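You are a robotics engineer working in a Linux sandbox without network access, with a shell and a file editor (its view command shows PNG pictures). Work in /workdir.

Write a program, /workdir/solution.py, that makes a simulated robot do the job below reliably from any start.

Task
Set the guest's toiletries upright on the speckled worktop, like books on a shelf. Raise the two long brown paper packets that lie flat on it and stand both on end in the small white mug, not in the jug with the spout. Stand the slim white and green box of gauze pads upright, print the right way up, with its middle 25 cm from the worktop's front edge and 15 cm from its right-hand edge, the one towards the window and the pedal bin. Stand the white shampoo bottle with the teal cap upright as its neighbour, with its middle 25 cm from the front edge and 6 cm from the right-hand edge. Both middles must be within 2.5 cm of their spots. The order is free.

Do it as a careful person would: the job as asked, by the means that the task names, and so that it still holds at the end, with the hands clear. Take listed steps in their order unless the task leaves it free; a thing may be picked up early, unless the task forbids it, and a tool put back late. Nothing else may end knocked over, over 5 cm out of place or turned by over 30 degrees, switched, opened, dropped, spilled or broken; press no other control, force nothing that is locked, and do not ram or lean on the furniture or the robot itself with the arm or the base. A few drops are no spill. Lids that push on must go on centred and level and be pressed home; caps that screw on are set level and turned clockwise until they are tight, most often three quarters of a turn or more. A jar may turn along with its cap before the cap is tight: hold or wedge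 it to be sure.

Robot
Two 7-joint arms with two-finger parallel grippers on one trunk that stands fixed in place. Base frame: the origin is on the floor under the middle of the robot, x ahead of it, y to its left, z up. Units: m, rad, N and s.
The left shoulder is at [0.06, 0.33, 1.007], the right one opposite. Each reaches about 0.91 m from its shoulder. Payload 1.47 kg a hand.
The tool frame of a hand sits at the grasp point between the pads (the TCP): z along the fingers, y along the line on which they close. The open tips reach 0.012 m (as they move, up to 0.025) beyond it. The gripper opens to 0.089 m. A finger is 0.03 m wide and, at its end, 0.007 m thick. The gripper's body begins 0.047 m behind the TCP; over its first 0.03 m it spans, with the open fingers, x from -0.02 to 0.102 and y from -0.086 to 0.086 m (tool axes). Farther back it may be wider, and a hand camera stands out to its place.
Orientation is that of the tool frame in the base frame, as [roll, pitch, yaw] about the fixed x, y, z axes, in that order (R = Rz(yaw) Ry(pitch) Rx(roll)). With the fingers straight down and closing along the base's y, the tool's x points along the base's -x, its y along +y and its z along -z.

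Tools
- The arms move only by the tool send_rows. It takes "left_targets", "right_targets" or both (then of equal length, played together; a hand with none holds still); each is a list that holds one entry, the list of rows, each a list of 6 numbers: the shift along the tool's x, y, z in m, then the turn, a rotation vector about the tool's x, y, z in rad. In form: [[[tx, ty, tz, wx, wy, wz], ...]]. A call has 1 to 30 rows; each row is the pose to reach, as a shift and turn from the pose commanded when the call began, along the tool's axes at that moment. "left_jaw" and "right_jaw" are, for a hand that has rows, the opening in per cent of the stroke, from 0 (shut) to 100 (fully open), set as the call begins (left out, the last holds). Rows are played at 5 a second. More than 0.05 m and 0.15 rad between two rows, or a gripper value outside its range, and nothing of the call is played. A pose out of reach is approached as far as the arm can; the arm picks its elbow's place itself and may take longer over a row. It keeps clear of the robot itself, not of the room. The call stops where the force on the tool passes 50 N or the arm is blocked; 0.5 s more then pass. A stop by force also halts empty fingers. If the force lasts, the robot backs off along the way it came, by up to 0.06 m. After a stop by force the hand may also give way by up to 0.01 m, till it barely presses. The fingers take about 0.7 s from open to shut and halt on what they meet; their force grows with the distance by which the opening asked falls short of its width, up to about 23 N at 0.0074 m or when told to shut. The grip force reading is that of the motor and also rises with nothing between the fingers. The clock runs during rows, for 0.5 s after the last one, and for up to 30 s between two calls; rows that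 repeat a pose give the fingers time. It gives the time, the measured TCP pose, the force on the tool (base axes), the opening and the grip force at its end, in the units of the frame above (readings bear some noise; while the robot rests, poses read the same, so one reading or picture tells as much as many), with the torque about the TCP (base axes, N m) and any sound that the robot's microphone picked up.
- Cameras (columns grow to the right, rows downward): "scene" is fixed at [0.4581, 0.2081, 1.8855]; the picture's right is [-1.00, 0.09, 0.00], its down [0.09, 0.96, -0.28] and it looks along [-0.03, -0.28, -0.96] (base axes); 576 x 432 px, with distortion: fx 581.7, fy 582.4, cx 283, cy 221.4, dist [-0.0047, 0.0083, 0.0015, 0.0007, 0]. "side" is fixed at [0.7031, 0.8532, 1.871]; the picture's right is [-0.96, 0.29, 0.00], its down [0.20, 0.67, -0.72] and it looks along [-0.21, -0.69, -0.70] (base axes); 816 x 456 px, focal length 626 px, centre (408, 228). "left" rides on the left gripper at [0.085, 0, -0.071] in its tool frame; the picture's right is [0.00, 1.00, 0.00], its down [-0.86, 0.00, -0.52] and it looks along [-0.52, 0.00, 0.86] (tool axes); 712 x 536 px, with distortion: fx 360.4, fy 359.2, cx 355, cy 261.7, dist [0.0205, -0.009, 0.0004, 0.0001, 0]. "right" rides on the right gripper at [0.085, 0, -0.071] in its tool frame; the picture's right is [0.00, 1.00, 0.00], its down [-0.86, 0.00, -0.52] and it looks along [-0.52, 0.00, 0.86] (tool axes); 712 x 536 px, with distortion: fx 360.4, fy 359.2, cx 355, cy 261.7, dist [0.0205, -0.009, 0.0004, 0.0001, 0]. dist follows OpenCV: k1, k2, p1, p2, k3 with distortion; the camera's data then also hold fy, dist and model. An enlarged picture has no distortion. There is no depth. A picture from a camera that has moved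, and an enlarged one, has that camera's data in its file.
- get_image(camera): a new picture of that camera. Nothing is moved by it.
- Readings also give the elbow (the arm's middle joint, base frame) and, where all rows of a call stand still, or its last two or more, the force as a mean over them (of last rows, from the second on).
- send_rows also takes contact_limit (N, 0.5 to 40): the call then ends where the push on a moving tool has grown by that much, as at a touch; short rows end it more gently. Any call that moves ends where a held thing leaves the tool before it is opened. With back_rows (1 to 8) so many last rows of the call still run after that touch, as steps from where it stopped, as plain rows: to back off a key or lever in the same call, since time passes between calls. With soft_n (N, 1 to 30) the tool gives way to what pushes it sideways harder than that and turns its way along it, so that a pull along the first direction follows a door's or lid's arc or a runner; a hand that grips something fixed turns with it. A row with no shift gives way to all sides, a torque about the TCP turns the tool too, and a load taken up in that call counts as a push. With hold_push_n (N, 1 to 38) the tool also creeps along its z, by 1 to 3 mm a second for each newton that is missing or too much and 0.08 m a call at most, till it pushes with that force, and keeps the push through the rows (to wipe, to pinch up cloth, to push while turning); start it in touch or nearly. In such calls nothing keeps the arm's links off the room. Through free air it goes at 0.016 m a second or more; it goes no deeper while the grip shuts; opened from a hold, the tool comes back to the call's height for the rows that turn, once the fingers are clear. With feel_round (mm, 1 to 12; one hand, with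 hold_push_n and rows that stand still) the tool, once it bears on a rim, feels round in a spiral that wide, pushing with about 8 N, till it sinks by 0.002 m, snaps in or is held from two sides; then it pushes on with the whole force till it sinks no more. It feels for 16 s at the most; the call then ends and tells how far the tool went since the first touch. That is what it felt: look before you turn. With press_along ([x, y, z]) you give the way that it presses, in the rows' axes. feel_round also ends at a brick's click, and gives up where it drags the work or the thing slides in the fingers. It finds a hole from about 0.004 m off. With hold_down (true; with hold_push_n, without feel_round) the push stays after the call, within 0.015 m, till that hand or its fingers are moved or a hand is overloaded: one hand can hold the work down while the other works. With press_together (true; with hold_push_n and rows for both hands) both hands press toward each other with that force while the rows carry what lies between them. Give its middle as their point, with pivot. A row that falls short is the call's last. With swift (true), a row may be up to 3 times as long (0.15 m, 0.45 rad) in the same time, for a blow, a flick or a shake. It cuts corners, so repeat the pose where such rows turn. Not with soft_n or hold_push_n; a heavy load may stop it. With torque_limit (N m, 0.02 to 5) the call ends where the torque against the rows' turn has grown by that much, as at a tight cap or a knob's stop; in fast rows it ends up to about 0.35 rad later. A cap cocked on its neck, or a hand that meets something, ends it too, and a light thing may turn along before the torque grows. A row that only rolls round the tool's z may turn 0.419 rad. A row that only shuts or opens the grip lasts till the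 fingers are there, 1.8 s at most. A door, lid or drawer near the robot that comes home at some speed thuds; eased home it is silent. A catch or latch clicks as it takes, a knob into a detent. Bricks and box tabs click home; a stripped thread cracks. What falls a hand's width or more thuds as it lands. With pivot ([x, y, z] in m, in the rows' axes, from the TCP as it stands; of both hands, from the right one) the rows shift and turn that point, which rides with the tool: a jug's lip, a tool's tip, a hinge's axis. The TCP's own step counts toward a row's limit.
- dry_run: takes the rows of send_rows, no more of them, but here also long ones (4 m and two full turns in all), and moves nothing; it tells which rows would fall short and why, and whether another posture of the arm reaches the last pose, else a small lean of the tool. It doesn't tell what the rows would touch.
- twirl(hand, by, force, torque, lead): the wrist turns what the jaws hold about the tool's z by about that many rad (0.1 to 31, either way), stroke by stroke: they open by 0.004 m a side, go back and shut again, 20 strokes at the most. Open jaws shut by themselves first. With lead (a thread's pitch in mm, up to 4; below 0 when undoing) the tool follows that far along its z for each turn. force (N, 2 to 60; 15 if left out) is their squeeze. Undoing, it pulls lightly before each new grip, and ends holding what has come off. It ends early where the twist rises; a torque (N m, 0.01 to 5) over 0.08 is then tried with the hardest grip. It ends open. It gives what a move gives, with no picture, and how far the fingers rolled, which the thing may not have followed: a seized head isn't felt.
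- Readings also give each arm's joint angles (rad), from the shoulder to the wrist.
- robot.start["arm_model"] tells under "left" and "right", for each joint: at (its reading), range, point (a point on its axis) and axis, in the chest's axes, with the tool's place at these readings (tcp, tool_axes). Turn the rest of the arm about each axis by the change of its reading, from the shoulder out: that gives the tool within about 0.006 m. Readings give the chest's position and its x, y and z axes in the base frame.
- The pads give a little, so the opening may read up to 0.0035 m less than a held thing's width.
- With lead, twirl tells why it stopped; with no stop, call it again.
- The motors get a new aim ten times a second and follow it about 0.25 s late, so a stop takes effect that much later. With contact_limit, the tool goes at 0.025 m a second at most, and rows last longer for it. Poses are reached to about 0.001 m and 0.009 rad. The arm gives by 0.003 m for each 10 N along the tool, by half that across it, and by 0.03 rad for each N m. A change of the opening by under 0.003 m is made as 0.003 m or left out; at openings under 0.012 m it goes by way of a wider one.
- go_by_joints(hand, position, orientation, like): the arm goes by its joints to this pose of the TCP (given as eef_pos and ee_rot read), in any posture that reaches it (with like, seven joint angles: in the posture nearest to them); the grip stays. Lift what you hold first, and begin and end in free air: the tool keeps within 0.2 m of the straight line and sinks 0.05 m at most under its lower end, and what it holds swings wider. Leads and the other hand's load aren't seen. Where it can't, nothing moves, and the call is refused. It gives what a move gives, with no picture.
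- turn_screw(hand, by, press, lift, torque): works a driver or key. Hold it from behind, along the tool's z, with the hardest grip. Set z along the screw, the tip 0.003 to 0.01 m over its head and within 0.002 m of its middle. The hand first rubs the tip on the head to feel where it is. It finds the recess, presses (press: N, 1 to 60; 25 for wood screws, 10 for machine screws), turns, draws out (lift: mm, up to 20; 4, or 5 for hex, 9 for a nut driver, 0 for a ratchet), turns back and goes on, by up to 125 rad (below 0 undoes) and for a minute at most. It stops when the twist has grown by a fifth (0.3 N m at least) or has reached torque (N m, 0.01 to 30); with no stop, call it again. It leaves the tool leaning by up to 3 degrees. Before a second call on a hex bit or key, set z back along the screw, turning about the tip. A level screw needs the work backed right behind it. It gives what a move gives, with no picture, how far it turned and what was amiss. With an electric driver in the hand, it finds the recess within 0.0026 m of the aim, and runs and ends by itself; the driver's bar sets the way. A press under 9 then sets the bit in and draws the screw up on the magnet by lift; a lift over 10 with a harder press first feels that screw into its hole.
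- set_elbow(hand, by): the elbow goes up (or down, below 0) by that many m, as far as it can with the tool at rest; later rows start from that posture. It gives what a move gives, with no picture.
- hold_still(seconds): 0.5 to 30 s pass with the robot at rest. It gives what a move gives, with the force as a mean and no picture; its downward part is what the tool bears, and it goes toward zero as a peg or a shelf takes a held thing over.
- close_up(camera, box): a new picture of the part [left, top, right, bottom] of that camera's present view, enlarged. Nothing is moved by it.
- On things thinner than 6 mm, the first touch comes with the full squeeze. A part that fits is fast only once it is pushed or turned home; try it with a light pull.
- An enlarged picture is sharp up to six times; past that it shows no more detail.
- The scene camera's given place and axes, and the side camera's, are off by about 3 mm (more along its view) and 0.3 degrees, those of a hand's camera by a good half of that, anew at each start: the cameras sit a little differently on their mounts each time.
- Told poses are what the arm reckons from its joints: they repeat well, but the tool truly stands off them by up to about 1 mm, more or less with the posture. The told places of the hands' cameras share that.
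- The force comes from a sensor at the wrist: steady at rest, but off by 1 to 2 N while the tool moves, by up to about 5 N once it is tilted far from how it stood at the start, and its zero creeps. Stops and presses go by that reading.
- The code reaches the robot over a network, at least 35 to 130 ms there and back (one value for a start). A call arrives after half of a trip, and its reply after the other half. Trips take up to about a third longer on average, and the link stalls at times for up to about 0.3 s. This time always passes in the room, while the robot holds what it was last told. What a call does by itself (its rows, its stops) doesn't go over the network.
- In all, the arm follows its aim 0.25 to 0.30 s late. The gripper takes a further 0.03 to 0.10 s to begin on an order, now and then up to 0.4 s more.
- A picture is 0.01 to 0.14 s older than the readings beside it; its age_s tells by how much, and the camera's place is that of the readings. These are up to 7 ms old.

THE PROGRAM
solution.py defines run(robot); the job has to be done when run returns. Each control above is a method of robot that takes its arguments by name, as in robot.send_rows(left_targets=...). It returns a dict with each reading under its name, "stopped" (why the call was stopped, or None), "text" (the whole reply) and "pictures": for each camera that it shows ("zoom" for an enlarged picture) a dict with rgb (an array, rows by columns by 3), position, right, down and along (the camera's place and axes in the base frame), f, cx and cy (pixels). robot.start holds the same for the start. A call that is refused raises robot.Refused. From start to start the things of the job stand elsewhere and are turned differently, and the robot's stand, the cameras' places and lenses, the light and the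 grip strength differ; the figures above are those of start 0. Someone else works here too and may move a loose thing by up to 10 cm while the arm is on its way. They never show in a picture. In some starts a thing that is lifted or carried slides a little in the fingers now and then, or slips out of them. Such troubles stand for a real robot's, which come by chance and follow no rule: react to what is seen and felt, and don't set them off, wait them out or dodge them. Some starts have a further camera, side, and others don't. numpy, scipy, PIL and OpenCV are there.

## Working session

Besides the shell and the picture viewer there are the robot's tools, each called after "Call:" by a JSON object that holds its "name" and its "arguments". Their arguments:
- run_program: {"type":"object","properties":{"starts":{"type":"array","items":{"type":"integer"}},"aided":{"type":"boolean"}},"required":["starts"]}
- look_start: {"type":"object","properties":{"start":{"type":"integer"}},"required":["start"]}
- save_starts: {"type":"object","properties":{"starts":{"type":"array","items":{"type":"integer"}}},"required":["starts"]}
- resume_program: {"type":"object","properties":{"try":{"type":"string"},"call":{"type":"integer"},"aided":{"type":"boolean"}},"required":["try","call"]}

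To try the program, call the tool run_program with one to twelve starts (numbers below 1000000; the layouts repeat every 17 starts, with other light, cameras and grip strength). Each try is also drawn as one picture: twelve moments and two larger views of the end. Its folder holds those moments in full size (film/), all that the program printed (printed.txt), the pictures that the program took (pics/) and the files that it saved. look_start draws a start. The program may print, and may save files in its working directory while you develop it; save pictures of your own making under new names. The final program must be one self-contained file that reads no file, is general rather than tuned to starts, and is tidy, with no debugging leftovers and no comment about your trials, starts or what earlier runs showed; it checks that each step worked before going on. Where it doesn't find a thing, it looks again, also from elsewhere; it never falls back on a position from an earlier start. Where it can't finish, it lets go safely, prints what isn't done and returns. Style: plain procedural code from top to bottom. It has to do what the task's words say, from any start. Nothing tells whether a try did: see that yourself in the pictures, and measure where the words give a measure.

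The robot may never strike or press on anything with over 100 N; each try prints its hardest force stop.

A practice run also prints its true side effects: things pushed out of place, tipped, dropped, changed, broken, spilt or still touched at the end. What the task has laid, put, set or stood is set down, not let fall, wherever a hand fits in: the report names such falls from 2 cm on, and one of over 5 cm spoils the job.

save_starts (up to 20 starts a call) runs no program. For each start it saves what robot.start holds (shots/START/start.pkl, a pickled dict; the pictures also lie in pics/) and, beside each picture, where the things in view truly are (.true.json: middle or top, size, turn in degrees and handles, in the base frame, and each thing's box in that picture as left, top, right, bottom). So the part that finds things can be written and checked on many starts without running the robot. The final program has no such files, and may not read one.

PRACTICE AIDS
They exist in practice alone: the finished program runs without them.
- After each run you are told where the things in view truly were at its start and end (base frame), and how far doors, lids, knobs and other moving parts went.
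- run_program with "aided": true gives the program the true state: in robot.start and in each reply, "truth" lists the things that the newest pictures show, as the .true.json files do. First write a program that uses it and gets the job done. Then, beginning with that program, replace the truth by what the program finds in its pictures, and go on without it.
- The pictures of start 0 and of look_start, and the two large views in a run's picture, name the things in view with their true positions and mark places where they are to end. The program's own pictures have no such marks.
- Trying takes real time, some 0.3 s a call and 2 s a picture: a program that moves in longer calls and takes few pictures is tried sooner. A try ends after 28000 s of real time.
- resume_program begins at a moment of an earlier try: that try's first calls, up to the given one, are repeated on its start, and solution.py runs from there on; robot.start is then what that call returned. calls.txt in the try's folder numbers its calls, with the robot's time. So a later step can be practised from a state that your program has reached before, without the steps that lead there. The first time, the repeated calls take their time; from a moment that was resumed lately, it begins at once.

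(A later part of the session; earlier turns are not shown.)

```bash
cd /workdir; cat src/p3_plan.py
```

```text
# ---------------------------------------------------------------- planning

# By kind and whether it stands: tilts of the gripper from upright (degrees; above 0 the camera is on its upper
# side), places of the grip along the thing, and how far the TCP stays short of its axis. The best come first.
GRIPS = {
    ("packet", False): ((45, 35, 25, -35, -20, 10, 0), (0.025, 0.04, 0.055), (0,)),
    ("packet", True): ((45, -45, 60, -60, 25, -25), (0.06, 0.04, 0.075), (0,)),
    ("box", True): ((0, 20, -20, 40), (0.028,), (0, 0.012)),
    ("box", False): ((45, 35, 25, -25), (0.01, 0.025), (0,)),
    ("bottle", True): ((60, -45, 70, -55, 50), (0.02, 0.028), (0.013,)),
    ("bottle", False): ((45, 55, 35, -25), (-0.01, 0.01), (0,)),
}
PLAY = {"packet": 0.013, "box": 0.016, "bottle": 0.02}  # between each open finger and the thing
FREE_HEIGHT = 0.24                                       # over the worktop, above all that stands on it
HALF_TURNS = [pose((0, 0, 0), np.diag(signs)) for signs in ((1, 1, 1), (-1, -1, 1), (1, -1, -1), (-1, 1, -1))]


def other_hand(hand):
    return HANDS[1 - HANDS.index(hand)]


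def solids_of(S, names):
    return [(S["things"][name], solid) for name in names for solid in SOLIDS[kind_of(name)]]


def worktop(S):
    return [(S["top"], solid) for solid in FURNITURE]


def obstacles(S, *but):
    """All that must not be touched, bar the worktop itself and the things named."""
    return ([(S["top"], solid) for solid in KEEP_OUT] + [(np.eye(4), solid) for solid in STAND]
            + solids_of(S, [name for name in S["things"] if name not in but]))


def arm_gap(S, hand, trail, solids):
    """Least distance of an arm, along a trail of joint angles, to the solids and to the robot itself."""
    arm, other, palm = S["arm"][hand], robot_spheres(S, other_hand(hand)), hand_spheres(STROKE)[::2]
    centres, moving, upper = arm_centres(arm, trail), arm["link"] > 0, arm["link"] < 4
    palms = apply(tool_at(arm, trail), palm[:, :3])
    whole, radii = np.concatenate([centres, palms], 1), np.r_[arm["radii"], palm[:, 3]]
    to_other = (cdist(whole.reshape(-1, 3), other[:, :3]) - other[:, 3]).min(1).reshape(len(trail), -1) - radii
    to_own = (np.linalg.norm(palms[:, :, None] - centres[:, None, upper], axis=-1) - arm["radii"][upper]).min(2)
    return min(gaps(centres[:, moving], arm["radii"][moving], solids).min(), to_other.min() - 0.02,
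               (to_own - palm[:, 3]).min())


def arm_trail(S, hand, joints, path, *held):
    """The joint angles along a path, or None if the arm cannot follow it or comes too near to something."""
    trail = follow(S["arm"][hand], joints, path)
    if trail is None or arm_gap(S, hand, trail[::-2], obstacles(S, *held) + worktop(S)) < 0.02:
        return None
    return trail


def free_gap(S, hand, corners):
    """Least distance of arm and hand to the room and to the space over the worktop, on a way by the joints."""
    trail = np.concatenate([np.linspace(a, b, int(np.abs(b - a).max() / 0.08) + 2)
                            for a, b in zip(corners, corners[1:])])
    solids = obstacles(S) + [(S["top"], (-0.01, 0.55, -0.01, 1.0, -0.8, FREE_HEIGHT - 0.03, 0))]
    return min(arm_gap(S, hand, trail, solids),
               gap_along(tool_at(S["arm"][hand], trail), hand_spheres(STROKE)[::2], solids))


def route(S, hand, goal):
    """Joint angles to pass on a clear way from the present posture to another, or None."""
    begin, dice = joints_of(S, hand), np.random.default_rng(0)
    wanted = min(0.035, max(free_gap(S, hand, [goal, goal]), 0.02) - 0.002, free_gap(S, hand, [begin, begin]) - 0.002)
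    if free_gap(S, hand, [begin, goal]) > wanted:
        return [goal]
    for spread in np.linspace(0.1, 0.6, 60):
        via = np.clip((begin + goal) / 2 + spread * dice.normal(size=7), *S["arm"][hand]["limits"].T)
        if free_gap(S, hand, [via, via]) > wanted and free_gap(S, hand, [begin, via, goal]) > wanted:
            return [via, goal]
    return None


def strain(S, hand, tool):
    """A rough cost of a tool pose: low where the hand points away from the shoulder at an easy distance."""
    reach = tool[..., :3, 3] - 0.2 * tool[..., :3, 2] - S["arm"][hand]["points"][0]
    away = np.sum(unit(reach[..., :2]) * tool[..., :2, 2], -1)
    distance = np.linalg.norm(reach, axis=-1)
    return 0.3 * np.maximum(0.3 - away, 0) + np.maximum(-away, 0) + 8 * np.maximum(np.abs(distance - 0.45) - 0.1, 0)


def grasps(S, name):
    """Ways to take a thing as it rests, each with its cost, the thing's pose, the TCP's pose on it and the width."""
    kind = kind_of(name)
    for T in [S["things"][name] @ flip for flip in HALF_TURNS[:4 if kind == "packet" else 1]]:
        stands = abs(T[2, 2]) > 0.7
        if T[2, 2] < -0.7 or (kind == "packet" and T[2, 1] > 0.7):
            continue
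        across = 0 if abs(T[2, 1]) > 0.7 or (kind == "packet" and stands) else 1
        width = SIZE[kind][across]
        tilts, offsets, shorts = GRIPS[kind, stands]
        for sign, tilt, offset, short in itertools.product((1, -1), tilts, offsets, shorts):
            closing, angle = sign * T[:3, across], np.radians(tilt)
            down = unit(closing * closing[2] - Z)
            forward = down * np.cos(angle) + np.cross(closing, down) * np.sin(angle)
            if forward @ T[:3, 2] > 0.01:
                continue
            point = T[:3, 3] + offset * T[:3, 2]
            lowest = point[2] + tip_reach(width) * forward[2] - 0.015 * abs(np.sin(angle)) - 0.02 * abs(closing[2])
            back = max(short, (lowest - S["top"][2, 3] - 0.001) / forward[2])
            tool = pose(point - back * forward, axes(forward, np.cross(closing, forward)))
            cost = 0.15 * tilts.index(tilt) + 0.25 * offsets.index(offset) + 0.15 * shorts.index(short)
            yield {"cost": cost, "thing": T, "on": np.linalg.inv(T) @ tool, "width": width, "stands": stands}


def open_width(name, grasp):
    return min(grasp["width"] + 2 * PLAY[kind_of(name)], STROKE)


def way_out(S, tool, backwards):
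    """Three poses: one above all things, one just clear of the thing at the tool, and the tool's own."""
    near = shifted(tool, -0.07 * tool[:3, 2] if backwards else 0.06 * Z)
    palm = hand_spheres(STROKE)
    lowest = (apply(near, palm[:, :3])[:, 2] - palm[:, 3]).min()
    return [shifted(near, max(S["top"][2, 3] + FREE_HEIGHT - lowest, 0.01) * Z), near, tool]


def hand_fits(S, name, thing, path, opening, margin):
    """Whether the open hand keeps clear on a path to or from a thing, which only the fingers may come close to."""
    own = [(thing, solid) for solid in SOLIDS[kind_of(name)]]
    return (gap_along(path, hand_spheres(opening), obstacles(S, name)) > margin
            and gap_along(path, palm_spheres(opening), own) > 0.002
            and gap_along(path[[0, -1]], palm_spheres(opening), worktop(S)) > 0.006)


def in_mug(S, name):
    """Whether a packet stands on end in the mug: it passes through the opening and reaches well down."""
    if name not in S["things"] or "mug" not in S["things"]:
        return False
    T = np.linalg.inv(S["things"]["mug"]) @ S["things"][name]
    if abs(T[2, 2]) < 0.7:
        return False
    at_rim = T[:3, 3] + (SIZE["mug"][2] / 2 - T[2, 3]) / T[2, 2] * T[:3, 2]
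    return np.hypot(*at_rim[:2]) < MUG_BORE + 0.005 and T[2, 3] - half_height(name, T) < 0


def spot_of(S, name):
    return apply(S["top"], [(*SPOTS[name], SIZE[name][2] / 2)])[0]


def is_done(S, name):
    if name in PACKETS or name not in S["things"]:
        return in_mug(S, name)
    return S["things"][name][2, 2] > 0.99 and np.linalg.norm(S["things"][name][:3, 3] - spot_of(S, name)) < 0.018


def final_places(S, name):
    """Poses in which a thing is where it belongs, each with a cost."""
    if name in SPOTS:
        shifts = [np.zeros(3)] + list(0.013 * heading(np.arange(6) * np.pi / 3))
        return [(40 * np.linalg.norm(shift) + 1.5 * abs(np.sin(yaw)),
                 pose(spot_of(S, name) + shift, S["top"][:3, :3] @ turn(yaw * Z)))
                for shift in shifts for yaw in np.arange(12) * np.pi / 6]
    if "mug" not in S["things"]:
        return []
    floor = mug_floor(S["things"]["mug"])
    inside = [S["things"][other] for other in PACKETS if other != name and in_mug(S, other)]
    first = np.arctan2(inside[0][1, 0], inside[0][0, 0]) if inside else 0
    feet = ((-0.018, -7), (0.019, 6), (-0.021, -3), (-0.02, 8), (0, 10)) if inside else ((0.019, 6),)
    places = []
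    for yaw, (rank, (foot, lean)) in itertools.product(first + np.arange(24) * np.pi / 12, enumerate(feet)):
        facing = turn(yaw * Z)
        leaning = facing @ turn(-np.radians(lean) * X)
        places.append((0.5 * max(rank - 1, 0) + 0.4 * (1 - facing[0, 1]),
                       pose(floor + foot * facing[:, 1] + SIZE["packet"][2] / 2 * leaning[:, 2], leaning)))
    return places


def spare_places(S, name):
    """Poses in which a thing is out of the way of all others and of their spots, each with a cost."""
    spots = [(pose(spot_of(S, other)), SOLIDS[other][0]) for other in SPOTS if other != name]
    solids, rest = obstacles(S, name) + spots, RESTS["flat" if name in PACKETS else "upright"]
    places = []
    for u, v, yaw in grid(np.arange(0.06, 0.39, 0.04), np.arange(0.06, 0.44, 0.04), np.arange(8) * np.pi / 4):
        T = S["top"] @ pose((u, v, half_height(name, pose(Z, rest))), turn(yaw * Z) @ rest)
        room = gap_along(T, thing_spheres(name), solids)
        if room > 0.02 and local(S["top"], apply(T, thing_spheres(name)[:, :3]))[:, :2].min() > 0.03:
            places.append((-30 * min(room, 0.1), T))
    return sorted(places, key=lambda place: place[0])[:80]


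def into_mug(name, place):
    return name in PACKETS and place[2, 2] > 0.7


def over(S, name, place):
    """The shift from a place to where a thing is brought before it is lowered. A packet enters near the mug's axis."""
    if not into_mug(name, place):
        return 0.03 * Z
    foot = place[:3, 3] - SIZE["packet"][2] / 2 * place[:3, 2]
    return 0.115 * Z + 0.85 * (mug_floor(S["things"]["mug"]) - foot)


def place_fits(S, name, place, margin):
    """Whether a thing can be lowered into a place."""
    path = pose(place[:3, 3] + np.linspace(0, 1, 6)[:, None] * over(S, name, place), place[:3, :3])
    if into_mug(name, place):
        return gap_along(path, thing_spheres(name), obstacles(S, name, "mug")) > (margin - 0.007) / 2
    return gap_along(path, thing_spheres(name), obstacles(S, name)) > margin


def carry_paths(S, name, thing, place, on, long_way):
    """Paths of the TCP that bring a held thing over a place, the lowest and straightest first."""
    floor = S["top"][2, 3]
    above = shifted(place, over(S, name, place))
    sideways = unit(np.cross(Z, place[:3, 3] - thing[:3, 3]))
    for lift, bow in itertools.product((0.03, 0.08, 0.14, 0.24), (0, 0.07, -0.07, 0.14, -0.14)):
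        begin, end = (at_height(T, max(T[2, 3], floor + lift + half_height(name, T))) @ on for T in (thing, above))
        across = line(begin, end, long_way=long_way)
        across[:, :3, 3] += bow * np.sin(np.linspace(0, np.pi, len(across) + 1)[1:, None]) * sideways
        yield np.concatenate([line(thing @ on, begin), across, line(end, above @ on)])


def carry_fits(S, name, path, on, width, margin):
    """Whether the hand and what it holds keep clear on a path, and the thing stays over the worktop."""
    things, body, solids = path @ np.linalg.inv(on), thing_spheres(name), obstacles(S, name)
    over_top = local(S["top"], things[:, :3, 3])[:, :2]
    if np.any(over_top < np.minimum(over_top[0] - 0.005, 0.05)):
        return False
    for poses, spheres, near in ((things, body, worktop(S)), (things, body, solids), (path, hand_spheres(width), solids)):
        room = gaps(apply(poses, spheres[:, :3]), spheres[:, 3], near).min(1)
        travel = np.linalg.norm(path[:, :3, 3] - path[0, :3, 3], axis=1)
        if np.any(room < np.minimum(margin + 0.005, room[0] - 0.003 + 0.2 * travel)):
            return False
    return True


def plan_put(S, hand, name, grasp, thing, joints, place, margin):
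    """The path that carries a held thing over a place, if the arm can also set it down there and withdraw."""
    down = way_out(S, place @ grasp["on"], True)
    for long_way in (False, True):
        spin = apart(thing, place)[1]
        if long_way and spin < 1.5:
            break
        for path in carry_paths(S, name, thing, place, grasp["on"], long_way):
            if carry_fits(S, name, path, grasp["on"], grasp["width"], margin):
                whole = np.concatenate([path, through([path[-1]] + down[::-1])])
                if arm_trail(S, hand, joints, whole, name) is not None:
                    return path
                break
    return None


def release_fits(S, name, grasp, place, margin):
    """Whether the hand has room to lower a thing into a place, open and withdraw."""
    tool = place @ grasp["on"]
    lowering = through([shifted(tool, over(S, name, place)), tool])
    return (gap_along(lowering, hand_spheres(grasp["width"]), obstacles(S, name)) > margin / 2
            and hand_fits(S, name, place, through(way_out(S, tool, True), 0.015), open_width(name, grasp), margin / 2))


def put_costs(S, hand, grasp, thing, places):
    poses = np.array([place for _, place in places])
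    spin = Rotation.from_matrix(thing[:3, :3].T @ poses[:, :3, :3]).magnitude()
    return np.array([cost for cost, _ in places]) + 0.15 * spin + strain(S, hand, poses @ grasp["on"])


def plan_move(S, name, places, margin):
    """The cheapest way found to bring a thing to one of the places, or None."""
    places = [(cost, place) for cost, place in places if place_fits(S, name, place, margin)]
    options = []
    for grasp in grasps(S, name) if places else ():
        corners = way_out(S, grasp["thing"] @ grasp["on"], grasp["stands"])
        if hand_fits(S, name, grasp["thing"], through(corners, 0.015), open_width(name, grasp), margin):
            options += [(grasp["cost"] + strain(S, hand, corners[-1])
                         + put_costs(S, hand, grasp, grasp["thing"], places).min(), hand, grasp, corners)
                        for hand in HANDS]
    for _, hand, grasp, corners in sorted(options, key=lambda option: option[0])[:40]:
        for hover in postures(S["arm"][hand], corners[0]):
            trail = arm_trail(S, hand, hover, through(corners))
            if trail is None or free_gap(S, hand, [hover, hover]) < 0.02:
                continue
            put = choose_place(S, hand, name, grasp, grasp["thing"], trail[-1], places, margin, 3)
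            way = put and route(S, hand, hover)
            if way:
                return {"name": name, "hand": hand, "grasp": grasp, "route": way, "place": put[0], "spare": False}
    return None


def choose_place(S, hand, name, grasp, thing, joints, places, margin, tries):
    """The cheapest of the places that a held thing can be brought to and the path to it, or None."""
    ranked = (places[i][1] for i in np.argsort(put_costs(S, hand, grasp, thing, places)))
    for place in itertools.islice((T for T in ranked if release_fits(S, name, grasp, T, margin)), tries):
        path = plan_put(S, hand, name, grasp, thing, joints, place, margin)
        if path is not None:
            return place, path
    return None


def next_move(S):
    """The next move towards the end, if need be one that only takes a thing out of the way, or None."""
    waiting = [name for name in TO_DO if name in S["things"] and not is_done(S, name)]
    waiting.sort(key=lambda name: S["tries"][name])
    places = {name: final_places(S, name) for name in waiting}
    for margin, name in itertools.product((0.012, 0.004), waiting):
        plan = plan_move(S, name, places[name], margin)
        if plan:
            return plan
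    for margin, spare in itertools.product((0.012, 0.004), TO_DO):
        if spare in S["things"] and not in_mug(S, spare):
            cleared = {**S, "things": {name: T for name, T in S["things"].items() if name != spare}}
            if any(plan_move(cleared, name, places[name], margin) for name in waiting if name != spare):
                plan = plan_move(S, spare, spare_places(S, spare), margin)
                if plan:
                    return {**plan, "spare": True}
    return None


# By hand: where its camera stands and what it looks at (worktop frame), and the heading of the picture's top.
# The first is the hand's post, from which it watches while the other works.
VIEWPOINTS = {
    "left": [((0.03, 0.7, 0.55), (0.22, 0.2, 0.09), -68), ((0.12, 0.4, 0.55), (0.23, 0.33, 0), 0),
             ((0.25, 0.45, 0.5), (0.2, 0.25, 0), -60), ((-0.02, 0.3, 0.48), (0.2, 0.3, 0), 0)],
    "right": [((0.08, -0.13, 0.5), (0.23, 0.25, 0.13), 58), ((0.13, 0.05, 0.52), (0.23, 0.15, 0), 0),
              ((0.25, 0.0, 0.48), (0.2, 0.2, 0), 45), ((0.05, 0.12, 0.46), (0.2, 0.15, 0), 0)],
}


def viewpoint_postures(S, hand, index):
    """Postures for a viewpoint, the roomiest and nearest first. The target shows above the open fingers."""
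    eye, target, top = VIEWPOINTS[hand][index]
    rotation = axes(np.subtract(target, eye), heading(np.radians(top))) @ turn(np.radians(18) * Y)
    tool = S["top"] @ pose(eye - rotation @ CAMERA_PLACE, rotation)
    return sorted(postures(S["arm"][hand], tool),
                  key=lambda joints: abs(joints[2]) - 30 * min(free_gap(S, hand, [joints, joints]), 0.06))
```

```bash
cd /workdir; cat src/p4_act.py
```

```text
# ---------------------------------------------------------------- moving

def send(S, hand, path, **options):
    """Take the TCP through the poses of a path. Returns why it stopped short, or None."""
    for first in range(0, len(path), 28):
        steps = np.linalg.inv(tool_of(S, hand)) @ path[first:first + 28]
        rows = np.c_[steps[:, :3, 3], Rotation.from_matrix(steps[:, :3, :3]).as_rotvec()]
        S["now"] = S["robot"].send_rows(**{hand + "_targets": [rows.tolist()]}, **options)
        if S["now"]["stopped"]:
            return S["now"]["stopped"]
    return None


def set_jaws(S, hand, opening):
    S["now"] = S["robot"].send_rows(**{hand + "_targets": [[[0.0] * 6] * 4],
                                       hand + "_jaw": float(min(100 * opening / STROKE, 100))})


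def go(S, hand, corners):
    """Take an arm through a list of postures, in legs short enough to keep to the planned way."""
    for corner in corners:
        begin = joints_of(S, hand)
        legs = int(np.abs((corner - begin) * (1, 1, 1, 1, 0.7, 1, 0.3)).max() / 0.9) + 1
        for joints in np.linspace(begin, corner, legs + 1)[1:]:
            tool = tool_at(S["arm"][hand], joints)
            try:
                S["now"] = S["robot"].go_by_joints(
                    hand=hand, position=tool[:3, 3].tolist(), like=joints.tolist(),
                    orientation=Rotation.from_matrix(tool[:3, :3]).as_euler("xyz").tolist())
            except S["robot"].Refused:
                return False
            if S["now"]["stopped"]:
                return False
    return True


def go_to_viewpoint(S, hand, index):
    for joints in viewpoint_postures(S, hand, index):
        way = route(S, hand, joints)
        if way and go(S, hand, way):
            return True
    return False


def withdraw(S, hand, backwards):
    """Take the empty hand up above all things, by the freer of two ways."""
    ways = [through(way_out(S, tool_of(S, hand), back)[::-1], 0.015) for back in (backwards, not backwards)]
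    palm = hand_spheres(S["now"][hand + "_opening"])
    merits = [min(gap_along(way[2:], palm, obstacles(S)), 0) - (arm_trail(S, hand, joints_of(S, hand), way) is None)
              for way in ways]
    send(S, hand, ways[int(merits[1] > merits[0] + 0.004)])
    set_jaws(S, hand, STROKE)


def lower(S, hand, goal):
    """Go to a pose, slowly at the end, and stop at a touch. Returns whether there was one."""
    tool = tool_of(S, hand)
    last = shifted(goal, unit(tool[:3, 3] - goal[:3, 3]) * min(0.012, apart(tool, goal)[0] / 2))
    return bool(send(S, hand, np.concatenate([line(tool, last, 0.006), line(last, goal, 0.002)]), contact_limit=3))


# ---------------------------------------------------------------- the job

SQUEEZE = {"packet": 0.0053, "box": 0.0047, "bottle": 0.012}  # how far the jaws are set under a thing's width


def watch(S, hand):
    """Look with both cameras while a hand works, and follow what has moved. Returns what is not to be seen.

    The other hand looks for a thing that has vanished from further viewpoints.
    """
    views, observer = [take_view(S, side) for side in HANDS], other_hand(hand)
    gone = follow_things(S, views)
    if gone:
        for index in (2, 3):
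            if gone and go_to_viewpoint(S, observer, index):
                views.append(take_view(S, observer))
                gone = follow_things(S, views)
        go_to_viewpoint(S, observer, 0)
    return gone


def survey(S, first_hand, thorough):
    """Look the worktop over from several sides and end with both hands at their posts."""
    views = []
    for indices in ((1, 0), (3, 2, 0)):
        for hand, index in itertools.product((first_hand, other_hand(first_hand)), indices):
            if go_to_viewpoint(S, hand, index) and (index or len(indices) == 2):
                views.append(take_view(S, hand))
        S["top found"] = S["top found"] or find_worktop(S, views)
        if S["top found"]:
            find_things(S, views)
        if len(S["things"]) == len(THINGS) and not thorough:
            return


def holds(S, hand, name, width):
    return -SQUEEZE[kind_of(name)] + 0.0015 < S["now"][hand + "_opening"] - width < 0.006


def take(S, plan):
    """Bring the hand to a thing in stages, with a look before each, and grip it. True if it is held."""
    name, hand, grasp = plan["name"], plan["hand"], plan["grasp"]
    S["things"][name] = grasp["thing"]
    opening = open_width(name, grasp)
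    set_jaws(S, hand, opening)
    for stage in (1, 2, 3):
        gone = watch(S, hand)
        if name in gone or (gone and S["tries"][name] < 3):
            return False
        corners = way_out(S, S["things"][name] @ grasp["on"], grasp["stands"])
        distance, angle = apart(tool_of(S, hand), corners[stage - 1])
        if distance > (0.04, 0.02, 0.008)[stage - 1] or angle > (0.4, 0.2, 0.12)[stage - 1]:
            return False
        if stage == 3:
            break
        path = through([tool_of(S, hand)] + corners[1:], 0.015)
        if (not hand_fits(S, name, S["things"][name], path, opening, 0.001)
                or arm_trail(S, hand, joints_of(S, hand), path) is None):
            return False
        if send(S, hand, line(tool_of(S, hand), corners[1], 0.015)):
            return False
        if stage == 2 and lower(S, hand, corners[2]) and apart(tool_of(S, hand), corners[2])[0] > 0.003:
            return False
    set_jaws(S, hand, grasp["width"] - SQUEEZE[kind_of(name)])
    return holds(S, hand, name, grasp["width"])


def set_down(S, hand, tool):
    """Lower a held thing till it bears, at most a little below the tool pose given. Returns whether it does."""
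    return lower(S, hand, shifted(tool, -0.004 * Z)) or lower(S, hand, shifted(tool, -0.014 * Z))


def look_at_held(S, grasp):
    """Watch the held thing and note how it sits in the fingers now. Returns what is not to be seen."""
    name, hand = S["held"]
    S["things"][name] = tool_of(S, hand) @ np.linalg.inv(grasp["on"])
    gone = watch(S, hand)
    grasp["on"] = np.linalg.inv(S["things"][name]) @ tool_of(S, hand)
    return gone


def find_place(S, grasp, spare):
    """A place for the held thing and the path to it, or None. With spare, any free place will do."""
    name, hand = S["held"]
    places = spare_places(S, name) if spare else final_places(S, name)
    for margin in (0.012, 0.004, 0):
        free = [(cost, place) for cost, place in places if place_fits(S, name, place, margin)]
        found = free and choose_place(S, hand, name, grasp, S["things"][name], joints_of(S, hand), free, margin, 12)
        if found:
            return found
    return None


def stands_well(S, name, place, slack):
    """Whether a held thing that has touched down stands in its place, so that it may be let go."""
    T = S["things"][name]
    bottom = T[2, 3] - half_height(name, T)
    if into_mug(name, place):
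        return in_mug(S, name) and bottom - mug_floor(S["things"]["mug"])[2] < 2 * slack
    return bottom - S["top"][2, 3] < slack and apart(T, place)[1] < 0.2 and place_fits(S, name, place, -0.004)


def put(S, plan):
    """Carry a held thing to its place, watching it in the fingers and the place itself, and set it down there."""
    name, hand, grasp = plan["name"], plan["hand"], dict(plan["grasp"])
    S["held"] = (name, hand)
    send(S, hand, line(tool_of(S, hand), shifted(tool_of(S, hand), 0.03 * Z), 0.008))
    for attempt in range(12):
        if not holds(S, hand, name, grasp["width"]):
            return
        gone = look_at_held(S, grasp)
        spare = plan["spare"] or attempt > 7 or (name in PACKETS and "mug" in gone)
        found = (not spare and find_place(S, grasp, False)) or find_place(S, grasp, True)
        if not found:
            break
        place, path = found
        distance, angle = apart(tool_of(S, hand), path[-1])
        if send(S, hand, path) or distance > 0.02 or angle > 0.15:
            continue
        touched = set_down(S, hand, place @ grasp["on"])
        if not holds(S, hand, name, grasp["width"]):
            return
        gone = look_at_held(S, grasp)
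        if touched and stands_well(S, name, place, 0.008 + 0.002 * attempt) and not (name in PACKETS and "mug" in gone):
            if into_mug(name, place):
                send(S, hand, shifted(tool_of(S, hand), 0.001 * Z)[None])
            return
        send(S, hand, line(tool_of(S, hand), path[-1], 0.01))
    thing = tool_of(S, hand) @ np.linalg.inv(grasp["on"])
    set_down(S, hand, at_height(thing, S["top"][2, 3] + half_height(name, thing)) @ grasp["on"])


def carry_out(S, plan):
    name, hand, grasp = plan["name"], plan["hand"], plan["grasp"]
    if not go(S, hand, plan["route"]):
        return
    taken = take(S, plan)
    if taken:
        put(S, plan)
    S["held"] = None
    set_jaws(S, hand, open_width(name, grasp))
    withdraw(S, hand, taken or grasp["stands"])


def run(robot):
    S = {"robot": robot, "now": robot.start, "arm": {hand: make_arm(robot.start, hand) for hand in HANDS},
         "top": pose((0.31, -WORKTOP_WIDTH / 2, WORKTOP_HEIGHT)), "top found": False, "things": {}, "held": None,
         "white": dict.fromkeys(HANDS, (0, 0)), "tries": dict.fromkeys(TO_DO, 0)}
    hand, stuck = HANDS[0], 0
    for moves_left in range(16, -1, -1):
        survey(S, hand, stuck > 0)
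        if all(is_done(S, name) for name in TO_DO) or not moves_left:
            break
        plan = next_move(S)
        stuck = 0 if plan else stuck + 1
        if stuck > 2:
            break
        if plan:
            hand = plan["hand"]
            S["tries"][plan["name"]] += 1
            carry_out(S, plan)
    left = [name for name in TO_DO if not is_done(S, name)]
    print("Not done: " + ", ".join(left) if left else "Both packets stand in the mug, box and bottle on their spots.")
```

```bash
cd /workdir; cat src/p2_vision.py
```

```text
# ---------------------------------------------------------------- what the things look like

BROWN, TEAL, GREEN = 2, 3, 4  # layers of a picture's cues, after the two that hold its edges


def ring(wide, thin, rounding, height, count=20):
    """Points round a level rectangle with rounded corners, given by its half sizes."""
    way = heading((np.arange(count) + 0.5) * 2 * np.pi / count)
    return rounding * way + np.sign(way) * (wide - rounding, thin - rounding, 0) + height * Z


def handle(path, half_width):
    """Rings round a strap that follows a path of (x, z) points."""
    path = np.insert(np.array(path), 1, 0, axis=1)
    outward, way = np.cross(unit(np.gradient(path, axis=0)), Y), heading((np.arange(8) + 0.5) * np.pi / 4)
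    return path[:, None] + 0.005 * way[:, :1] * outward[:, None] + half_width * way[:, 1:2] * Y


def edge_points(begin, end, one_side, other_side, sharp):
    """Rows of point, direction, the normals of the two faces that meet there, and whether they meet sharply."""
    count = max(round(np.linalg.norm(end - begin) / 0.012), 1)
    return [np.r_[begin + (end - begin) * (i + 0.5) / count, unit(end - begin), one_side, other_side, sharp]
            for i in range(count)]


def skin_edges(rings, ends=(), sharp=False):
    """Edges of a skin over rings: those along it, and those round the end rings named."""
    rings, rows = np.array(rings), []
    ahead = np.roll(rings, -1, 1)
    normals = unit(np.cross(ahead[1:] - rings[:-1], rings[1:] - ahead[:-1]))
    normals *= np.sign(np.sum(normals * (rings[1:] - rings[1:].mean(1, keepdims=True))))
    for i, j in np.ndindex(normals.shape[:2]):
        rows += edge_points(rings[i, j], rings[i + 1, j], normals[i, j], normals[i, j - 1], sharp)
    for end, j in itertools.product(ends, range(rings.shape[1])):
        rows += edge_points(rings[end, j], ahead[end, j], normals[end, j], Z if end else -Z, True)
    return rows


def marks(layer, weight, points, normal):
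    """Rows of point, normal, cue layer and weight; a weight below 0 says that the colour is not there."""
    return np.c_[points, np.broadcast_to(normal, points.shape), [(layer, weight)] * len(points)]


def make_looks():
    """For each kind, its edges and its colour marks."""
    corners, along = ring(0.019, 0.0965, 0, 0, 4)[:, (0, 2, 1)], np.linspace(-0.088, 0.088, 12)
    packet = [row for i in range(4) for row in edge_points(corners[i - 1], corners[i], Y, -Y, True)]
    around = np.vstack([grid((-0.026, 0.026), [0], along), grid((-0.012, 0, 0.012), [0], (-0.103, 0.103))])
    packet_marks = [marks(BROWN, weight, points, side * Y) for side in (-1, 1)
                    for weight, points in ((1, grid((-0.013, 0, 0.013), [0], along)), (-0.6, around))]

    box = skin_edges([ring(0.0345, 0.012, 0, height, 4) for height in (-0.0515, 0.0515)], (0, -1), True)
    box_marks = [marks(GREEN, 1, grid(np.linspace(-0.025, 0.025, 5), (-0.011, -0.004, 0.004, 0.011), [0.0525]), Z),
                 marks(GREEN, -1, grid((-0.045, 0.045), (-0.008, 0, 0.008), [0.0525]), Z)]
    for side, (weight, across, heights) in itertools.product((-1, 1), (
            (1, (-0.027, -0.009, 0.009, 0.027), (0.052, -0.036, -0.043)),
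            (1, (0,), (0.021, 0.017)), (1, (-0.007, 0.007), (-0.001, -0.006)),
            (-1, (-0.026, 0.026), (0.035, 0.018, 0, -0.018)), (-1, (-0.008, 0.008), (0.034, -0.02)))):
        box_marks.append(marks(GREEN, weight, grid(across, [side * 0.013], heights), side * Y))

    body = [ring(0.021, 0.021, 0.017, height) * (1.8, 1, 1) for height in (-0.1035, 0.034)]
    cap = [ring(0.019, 0.019, 0.019, height) for height in (0.075, 0.102)]
    bottle = skin_edges(body + [ring(0.022, 0.019, 0.019, 0.064)], (0,)) + skin_edges(cap, (0, -1))
    bottle_marks = [marks(TEAL, 1, grid((-0.01, 0, 0.01), (-0.01, 0, 0.01), [0.1025]), Z)]
    for weight, height in ((1, 0.081), (1, 0.095), (-0.5, 0.062)):
        points = ring(0.02, 0.02, 0.02, height, 12)
        bottle_marks.append(marks(TEAL, weight, points, unit(points * (1, 1, 0))))

    mug = skin_edges([ring(0.038, 0.038, 0.038, height, 24) for height in (-0.048, 0.046)], (0, -1))
    mug += skin_edges(handle([(0.042, 0.025), (0.055, 0.028), (0.068, 0.02), (0.072, 0.003), (0.062, -0.02),
                              (0.044, -0.033)], 0.007))
    jug = skin_edges([ring(0.05, 0.05, 0.05, -0.073, 28), ring(0.058, 0.058, 0.058, 0.072, 28)], (0, -1))
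    jug += skin_edges(handle([(0.062, 0.054), (0.084, 0.054), (0.091, 0.043), (0.091, -0.022), (0.082, -0.036),
                              (0.058, -0.039)], 0.006))
    plain = [np.zeros((0, 8))]
    return {kind: (np.array(edges), np.vstack(colours)) for kind, edges, colours in (
        ("packet", packet, packet_marks), ("box", box, box_marks), ("bottle", bottle, bottle_marks),
        ("mug", mug, plain), ("jug", jug, plain))}


LOOKS = make_looks()


# ---------------------------------------------------------------- pictures

def camera_pose(picture):
    return pose(picture["position"], np.array([picture["right"], picture["down"], picture["along"]]).T)


def view_of(picture, camera):
    return {"pose": camera, "f": picture["f"], "centre": np.array([picture["cx"], picture["cy"]]),
            "size": np.array(picture["rgb"].shape[1::-1])}


def project(view, points):
    """Pixels and depths of points."""
    seen = local(view["pose"], points)
    depth = np.maximum(seen[..., 2:], 1e-3)
    return view["centre"] + view["f"] * seen[..., :2] / depth, depth[..., 0]


def in_picture(view, pixels):
    return np.all((pixels > 2) & (pixels < view["size"] - 3), -1)


def sample(image, pixels):
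    column, row = np.rint(pixels).astype(int).T
    return image[row, column]


def ramp(values, low, high):
    return np.clip((values - low) / (high - low), 0, 1)


def add_cues(S, hand, view):
    """Work out a picture's edges, as strength with doubled angle, and how brown, teal and green it is."""
    image = np.log(cv2.GaussianBlur(view["rgb"].astype(np.float32), (0, 0), 0.9) + 6)
    warm, leafy = image[..., 0] - image[..., 2], image[..., 1] - (image[..., 0] + image[..., 2]) / 2
    pixels, _ = project(view, apply(S["top"], grid(np.linspace(0.04, 0.38, 24), np.linspace(0.04, 0.42, 24), [0])))
    pixels = pixels[in_picture(view, pixels)]
    if len(pixels) > 300 and not S["held"]:
        S["white"][hand] = np.median(sample(warm, pixels)), np.median(sample(leafy, pixels))
    warm, leafy = warm - S["white"][hand][0], leafy - S["white"][hand][1]
    layers = np.dstack([image.mean(2), 0.5 * warm])
    across, down = (cv2.Sobel(layers, -1, *order, scale=1 / 8) for order in ((1, 0), (0, 1)))
    strongest = cv2.dilate(np.sum(across ** 2 + down ** 2, 2), np.ones((3, 3))) + 0.012 ** 2
    printed = cv2.morphologyEx(cv2.GaussianBlur(leafy - 0.2 * np.abs(warm), (0, 0), 1.2), cv2.MORPH_TOPHAT,
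                               np.ones((21, 21)))
    view["cues"] = np.dstack([
        np.sum(across ** 2 - down ** 2, 2) / strongest, np.sum(2 * across * down, 2) / strongest,
        ramp(warm, 0.28, 0.52) * ramp(leafy / np.maximum(warm, 0.1), 0.42, 0.3) * ramp(leafy, 0, 0.05),
        ramp(-warm, 0.2, 0.45) * ramp(leafy, 0.02, 0.1),
        np.clip((printed - 0.018) / 0.035, 0, 2)]).astype(np.float32)
    view["blurred"] = {}
    return view


def take_view(S, hand):
    """A picture of a hand's camera, enlarged to the part that shows the worktop and what stands on it."""
    first = S["robot"].start
    mount = np.linalg.inv(tool_of({"now": first}, hand)) @ camera_pose(first["pictures"][hand])
    whole = view_of(first["pictures"][hand], tool_of(S, hand) @ mount)
    region = np.vstack([grid((-0.05, 0.42), (-0.05, 0.6), [0]),
                        grid((0, 0.4), (0.03, 0.42), [0.32 if S["held"] else 0.21])])
    pixels = np.clip(project(whole, apply(S["top"], region))[0], 0, whole["size"])
    half = whole["size"] / 2 * max((np.ptp(pixels, axis=0) / whole["size"]).max(), 0.4)
    middle = np.clip((pixels.min(0) + pixels.max(0)) / 2, half, whole["size"] - half)
    box = [int(side) for side in np.r_[middle - half, middle + half]]
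    picture = S["robot"].close_up(camera=hand, box=box)["pictures"]["zoom"]
    return add_cues(S, hand, {**view_of(picture, camera_pose(picture)), "rgb": picture["rgb"],
                              "robot": np.vstack([robot_spheres(S, side) for side in HANDS])})


def cues_of(view, blur):
    """The cues blurred by about so many pixels, scaled so that a clean edge still gives 1."""
    level = int(np.clip(np.rint(2 * np.log2(blur)), 0, 8))
    if level not in view["blurred"]:
        sigma = 2 ** (level / 2)
        gain = np.float32([np.hypot(1, sigma)] * 2 + [1] * 3)
        view["blurred"][level] = cv2.GaussianBlur(view["cues"], (0, 0), sigma) * gain
    return view["blurred"][level]


def cover(view, things, blank):
    """For each pixel, the depth behind which the robot or a thing hides the view. Things in blank hide it all."""
    pixels, depths = project(view, view["robot"][:, :3])
    shapes = [(depth - radius, depth - radius, pixel + ring(1, 1, 1, 0, 12)[:, :2] * view["f"] * radius / (depth - radius / 2))
              for pixel, depth, radius in zip(pixels, depths, view["robot"][:, 3]) if depth > 1.5 * radius]
    for name, T in things.items():
        for x0, x1, y0, y1, z0, z1, rounding in SOLIDS[kind_of(name)]:
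            rim = ring((x1 - x0) / 2 + 0.002, (y1 - y0) / 2, rounding, 0, 12) + ((x0 + x1) / 2, (y0 + y1) / 2, 0)
            levels = np.linspace(z0, z1, int((z1 - z0) / 0.025) + 2)
            for low, high in zip(levels, levels[1:]):
                pixels, depths = project(view, apply(T, np.vstack([rim + low * Z, rim + high * Z])))
                if depths.min() > 0.01:
                    depth = 0 if name in blank else depths.min()
                    shapes.append((depth, depth, pixels))
        if name == "mug":
            pixels, depths = project(view, apply(T, ring(MUG_BORE, MUG_BORE, MUG_BORE, SIZE["mug"][2] / 2)))
            if depths.min() > 0.02:
                shapes.append((depths.min() - 0.01, depths.max() + SIZE["mug"][2], pixels))
    depth_map = np.full(view["size"][::-1], 9, np.float32)
    for _, depth, pixels in sorted(shapes, key=lambda shape: -shape[0]):
        cv2.fillConvexPoly(depth_map, cv2.convexHull(np.clip(pixels, -9999, 9999).astype(np.int32)), float(depth))
    return depth_map


# ---------------------------------------------------------------- finding things

# The least score at which a fit is believed, and the score above which no better one is looked for.
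SCORES = {"packet": (0.45, 0.68), "box": (0.3, 0.4), "bottle": (0.33, 0.52), "mug": (0.38, 0.46), "jug": (0.38, 0.44)}
LEAST_SHOWN = 18  # points of a thing's outline that must be in sight to tell anything about it
SEARCH_ORDER = ("bottle", "jug", "mug", "box") + PACKETS
RESTS = {"upright": np.eye(3), "flat": turn(-np.pi / 2 * X), "on edge": turn(np.pi / 2 * Y)}
WAYS_TO_REST = {"packet": ("flat", "in the mug", "leaning"), "box": ("upright", "flat", "on edge", "leaning"),
                "bottle": ("upright", "flat", "leaning"), "mug": ("upright",), "jug": ("upright",)}
SLIDING, LOOSE, GRIPPED = np.array([(1, 1, 0, 0, 0, 25), (1, 1, 1, 15, 15, 20), (1, 0.3, 1, 2, 12, 2)])


def visible(view, seen_from, points, facing):
    """For a model's points under many poses: the pose and point numbers, pixels and rays of those in sight."""
    which, point = np.nonzero(facing)
    rays = (seen_from[:, :3, :3] @ points.T + seen_from[:, :3, 3:])[which, :, point]
    pixels = view["centre"] + view["f"] * rays[:, :2] / np.maximum(rays[:, 2:], 1e-3)
    shown = np.flatnonzero(in_picture(view, pixels) & (rays[:, 2] > 0.02))
    shown = shown[sample(view["cover"], pixels[shown]) > rays[shown, 2]]
    return which[shown], point[shown], pixels[shown], rays[shown]


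def match(views, kind, poses, tolerance, stride=1):
    """How well a thing at each pose agrees with the pictures (about 0 to 1), and how much of it they show."""
    edges, colours = LOOKS[kind][0][::stride], LOOKS[kind][1][::stride]
    sums, middle = np.zeros((4, len(poses))), poses[:, :3, 3].mean(0)
    for view in views:
        seen_from = np.linalg.inv(view["pose"]) @ poses
        eyes = -np.einsum("nij,ni->nj", seen_from[:, :3, :3], seen_from[:, :3, 3])
        cues = cues_of(view, tolerance * view["f"] / max(np.linalg.norm(middle - view["pose"][:3, 3]), 0.15))
        one, other, front = (eyes @ normals.T > np.sum(points * normals, 1) + least for points, normals, least in (
            (edges[:, :3], edges[:, 6:9], 0), (edges[:, :3], edges[:, 9:12], 0),
            (colours[:, :3], colours[:, 3:6], 0.2 * np.linalg.norm(eyes, axis=1, keepdims=True))))
        which, point, pixels, rays = visible(view, seen_from, edges[:, :3],
                                             (one ^ other) | (one & (edges[:, 12] > 0)))
        way = (seen_from[:, :3, :3] @ edges[:, 3:6].T)[which, :, point]
        way = way[:, :2] - rays[:, :2] / rays[:, 2:] * way[:, 2:]
        length, found = np.sum(way ** 2, 1) + 1e-9, sample(cues, pixels)
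        agree = (found[:, 0] * (way[:, 1] ** 2 - way[:, 0] ** 2) - 2 * found[:, 1] * way[:, 0] * way[:, 1]) / length
        weight = np.minimum(np.sqrt(length), 1)
        sums[0] += np.bincount(which, weight * np.tanh(np.maximum(1.3 * agree, -0.3)), len(poses))
        sums[1] += np.bincount(which, weight, len(poses))
        which, point, pixels, _ = visible(view, seen_from, colours[:, :3], front)
        found = sample(cues, pixels)[np.arange(len(point)), colours[point, 6].astype(int)]
        sums[2] += np.bincount(which, colours[point, 7] * np.minimum(found, 1), len(poses))
        sums[3] += np.bincount(which, np.maximum(colours[point, 7], 0), len(poses))
    outline, colour = sums[0] / (sums[1] + 8 / stride), sums[2] / (sums[3] + 4 / stride)
    if not len(colours):
        return outline, sums[1] * stride
    return (outline + colour) / 4 + np.minimum(outline, colour) / 2, np.minimum(sums[1], 3 * sums[3]) * stride


def best_fit(views, kind, poses, freedom, expected=None, frame=None):
    """The best pose that can be reached from a choice of poses, with its score and how much of it shows.

    The best of the choice are improved by random steps that shrink. Freedom scales the shifts along and turns
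    about the frame's axes; without a frame, about the base's axes through the thing's middle. Where the
    pictures leave it open, the fit stays near the expected pose.
    """
    def merit(poses, tolerance, stride=1):
        scores = np.concatenate([match(views, kind, poses[i:i + 3000], tolerance, stride)[0]
                                 for i in range(0, len(poses), 3000)])
        if expected is None:
            return scores
        return scores - 4 * np.linalg.norm(apply(poses - expected, np.outer((-0.5, 0.5), SIZE[kind])), axis=2).mean(1)

    if len(poses) > 1500:
        poses = poses[np.argsort(-merit(poses, 0.006, 3))[:1500]]
    poses = poses[np.argsort(-merit(poses, 0.005))[:48 if expected is None else 8]]
    dice = np.random.default_rng(0)
    for step in (0.005, 0.004, 0.003, 0.003, 0.002, 0.002, 0.0015, 0.001, 0.001):
        shape = (len(poses), max(60 * np.count_nonzero(freedom) // len(poses), 12), 6)
        moves = dice.normal(size=shape) * freedom * step * (dice.random(shape) < 0.7)
        moves[:, 0] = 0
        about = pose(poses[:, None, :3, 3]) if frame is None else frame
        moved = pose(moves[..., :3], turn(moves[..., 3:].reshape(-1, 3)).reshape(*shape[:2], 3, 3))
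        tried = about @ moved @ np.linalg.inv(about) @ poses[:, None]
        scores = merit(tried.reshape(-1, 4, 4), max(0.7 * step, 0.0015)).reshape(shape[:2])
        poses = tried[np.arange(len(poses)), scores.argmax(1)][np.argsort(-scores.max(1))][:(len(poses) + 1) // 2]
    score, shown = match(views, kind, poses[:1], 0.002)
    return {"pose": poses[0], "score": score[0], "shown": shown[0]}


def covered(views, things, name, blank=()):
    """The views, each with what hides a thing in it."""
    others = {other: T for other, T in things.items() if other != name}
    return [{**view, "cover": cover(view, others, blank)} for view in views]


def all_over(S, name, height, rotation, others):
    """A coarse grid of a thing's poses at a height, slid and turned all over the worktop and clear of the others."""
    places = apply(S["top"], grid(np.arange(0, 0.42, 0.01), np.arange(0, 0.66, 0.01), [0])) * (1, 1, 0) + height * Z
    solids = [(T, SOLIDS[kind_of(other)][0]) for other, T in others.items() if other not in PACKETS]
    if solids:
        places = places[gaps(places, 0.4 * SIZE[kind_of(name)][1], solids) > 0]
    same_turned = name in PACKETS or (name in SPOTS and rotation[2, 2] > 0.99)
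    turns = np.arange(0, np.pi if same_turned else 2 * np.pi, np.pi / (12 if name in TO_DO else 4))
    return np.concatenate([pose(places, turn(yaw * Z) @ rotation) for yaw in turns])


def brown_poses(S, views):
    """Poses of a packet along random lines through the places in the air that look brown from all sides."""
    points = apply(S["top"], grid(*(np.arange(0.01, end, 0.008) for end in (0.44, 0.66, 0.23))))
    votes, sights = np.zeros((2, len(points)))
    for view in views:
        _, point, pixels, _ = visible(view, np.linalg.inv(view["pose"])[None], points, np.ones((1, len(points))))
        votes[point] += sample(cues_of(view, 3), pixels)[:, BROWN]
        sights[point] += 1
    points, dice = points[(votes > 0.55 * sights) & (sights > 1)], np.random.default_rng(0)
    if len(points) < 5:
        return np.zeros((0, 4, 4))
    inner, end = points[dice.integers(len(points), size=(2, 9000))]
    along = unit(end - inner + 1e-4)
    return pose(end - (SIZE["packet"][2] / 2 - 0.004) * along, axes(along, dice.normal(size=along.shape)))


def standing_poses(floor, poses):
    """Those of a packet's poses that come from the mug's floor, slid along their length to stand on it."""
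    poses = poses[poses[:, 2, 2] > 0.78]
    along = poses[:, :3, 2]
    feet = poses[:, :3, 3] - along * (poses[:, 2, 3:] - floor[2]) / along[:, 2:]
    poses = pose(feet + along * SIZE["packet"][2] / 2, poses[:, :3, :3])
    return poses[np.linalg.norm(feet - floor, axis=1) < MUG_BORE]


def search(S, views, name, others):
    """The best fit of a thing however it rests, the likelier ways first."""
    kind, views, best = kind_of(name), covered(views, others, name, PACKETS), {"score": 0}
    for way in WAYS_TO_REST[kind]:
        freedom, frame = LOOSE, None
        if way in RESTS:
            height = S["top"][2, 3] + half_height(name, pose(Z, RESTS[way]))
            poses, freedom = all_over(S, name, height, RESTS[way], others), SLIDING
        elif way == "in the mug" and "mug" in others:
            frame = pose(mug_floor(others["mug"]))
            poses, freedom = standing_poses(frame[:3, 3], brown_poses(S, views)), LOOSE * (1, 1, 0, 0.5, 0.5, 1)
        elif name in PACKETS:
            poses = brown_poses(S, views)
        else:
            poses = np.array([best["pose"]] * 48 if "pose" in best else [])
        if len(poses):
            fit = best_fit(views, kind, poses, freedom, frame=frame)
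            if fit["shown"] > LEAST_SHOWN and fit["score"] > best["score"] + (0.1 if way == "leaning" else 0):
                best = fit
        if best["score"] > SCORES[kind][1]:
            break
    S.setdefault("fits", {})[name] = {"shown": 0, **best}
    return best


def find_things(S, views):
    """Find all things afresh. A packet that was stood in the mug may be hidden there by the other."""
    before, found = S["things"], {}
    stood = [name for name in PACKETS if in_mug(S, name)]
    for name in SEARCH_ORDER:
        fit = search(S, views, name, found)
        if fit["score"] > SCORES[kind_of(name)][0]:
            found[name] = fit["pose"]
    S["things"] = found
    if len(stood) == 2 and in_mug(S, PACKETS[0]) and PACKETS[1] not in found:
        found[PACKETS[1]] = found[PACKETS[0]]
    if all(name in found and name in before for name in PACKETS):
        moved = cdist(*([things[name][:3, 3] for name in PACKETS] for things in (before, found)))
        if 2 * np.trace(moved) > moved.sum():
            found.update(zip(PACKETS, [found[name] for name in PACKETS[::-1]]))


def follow_held(S, views):
    """Measure how the held thing has slid and turned between the fingers."""
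    name, hand = S["held"]
    tool, T, shifts = tool_of(S, hand), S["things"][name], np.arange(-0.032, 0.033, 0.008)
    moves = grid(shifts, [0], shifts, np.arange(-0.6, 0.61, 0.1))
    poses = tool @ pose(moves[:, :3], turn(moves[:, 3:] * Y)) @ np.linalg.inv(tool) @ T
    fit = best_fit(covered(views, S["things"], name), kind_of(name), poses, GRIPPED, T, tool)
    if fit["score"] > SCORES[kind_of(name)][0]:
        S["things"][name] = fit["pose"]
    S["fits"][name] = fit


def follow_resting(S, views, name, T):
    """Where a thing is now that rested at a pose and may have been slid away; None if it is not to be seen."""
    kind, (least, sure), shifts = kind_of(name), SCORES[kind_of(name)], np.arange(-0.032, 0.033, 0.008)
    views = covered(views, S["things"], name, PACKETS if name in PACKETS else ())
    if match(views, kind, T[None], 0.002)[1][0] < LEAST_SHOWN:
        return T
    fit = best_fit(views, kind, pose(T[:3, 3] + grid(shifts, shifts, [0]), T[:3, :3]), SLIDING, T)
    S["fits"][name] = fit
    if fit["score"] < sure:
        others = {other: pose_ for other, pose_ in S["things"].items() if other != name}
        poses = all_over(S, name, T[2, 3], T[:3, :3], others)
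        far = best_fit(views, kind, poses[np.linalg.norm(poses[:, :3, 3] - T[:3, 3], axis=1) < 0.16], SLIDING)
        if far["score"] > fit["score"] + 0.08 and far["shown"] > LEAST_SHOWN:
            fit = far
    if fit["score"] < least:
        return None
    near = [view for view in views if apart(view["pose"], T)[0] < 0.35]
    distance, angle = apart(T, fit["pose"])
    moved = distance > 0.015 or angle > 0.35
    return fit["pose"] if moved or match(near, kind, T[None], 0.002)[1][0] > LEAST_SHOWN else T


def follow_things(S, views):
    """Bring the known things up to date. Returns the names of those that are no longer to be seen."""
    things, gone = S["things"], []
    inside = {name: np.linalg.inv(things["mug"]) @ things[name] for name in PACKETS if in_mug(S, name)}
    held = S["held"] and S["held"][0]
    if held:
        follow_held(S, views)
    for name in [name for name in things if name not in inside and name != held]:
        T = follow_resting(S, views, name, things[name])
        if T is None:
            gone.append(name)
        else:
            things[name] = T
    things.update({name: things["mug"] @ T for name, T in inside.items() if name != held})
    return gone


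def find_worktop(S, views):
    """Fit the front and right-hand edges, where the light top meets the darker room. True if both are clear."""
    offsets, along = np.arange(-0.12, 0.12, 0.001), np.linspace(0.14, 0.34, 21)
    lights = [np.log(cv2.GaussianBlur(view["rgb"].mean(2), (0, 0), 1) + 6) for view in views]
    fits = []
    for yaw in np.radians(np.arange(-10, 10.1, 0.5)):
        frame, corner, clearness = S["top"] @ pose((0, 0, 0), turn(yaw * Z)), np.zeros(3), []
        for axis, order in enumerate(((0, 1, 2), (1, 0, 2))):
            points = apply(frame, grid(offsets, along, [0])[:, order]).reshape(len(offsets), -1, 3)
            steps = []
            for view, light in zip(views, lights):
                pixels = project(view, points)[0]
                shown = in_picture(view, pixels)
                values = sample(light, (pixels * shown[..., None]).reshape(-1, 2)).reshape(shown.shape)
                steps.append(np.tanh(1.5 * (values[4:] - values[:-4])) * shown[4:] * shown[:-4])
            steps = np.mean(steps, (0, 2))
            corner[axis] = offsets[steps.argmax() + 2]
            clearness.append(steps.max())
        fits.append((sum(clearness), min(clearness), frame @ pose(corner)))
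    _, clearness, top = max(fits, key=lambda fit: fit[0])
    if clearness > 0.15:
        S["top"] = top
    return clearness > 0.15
```

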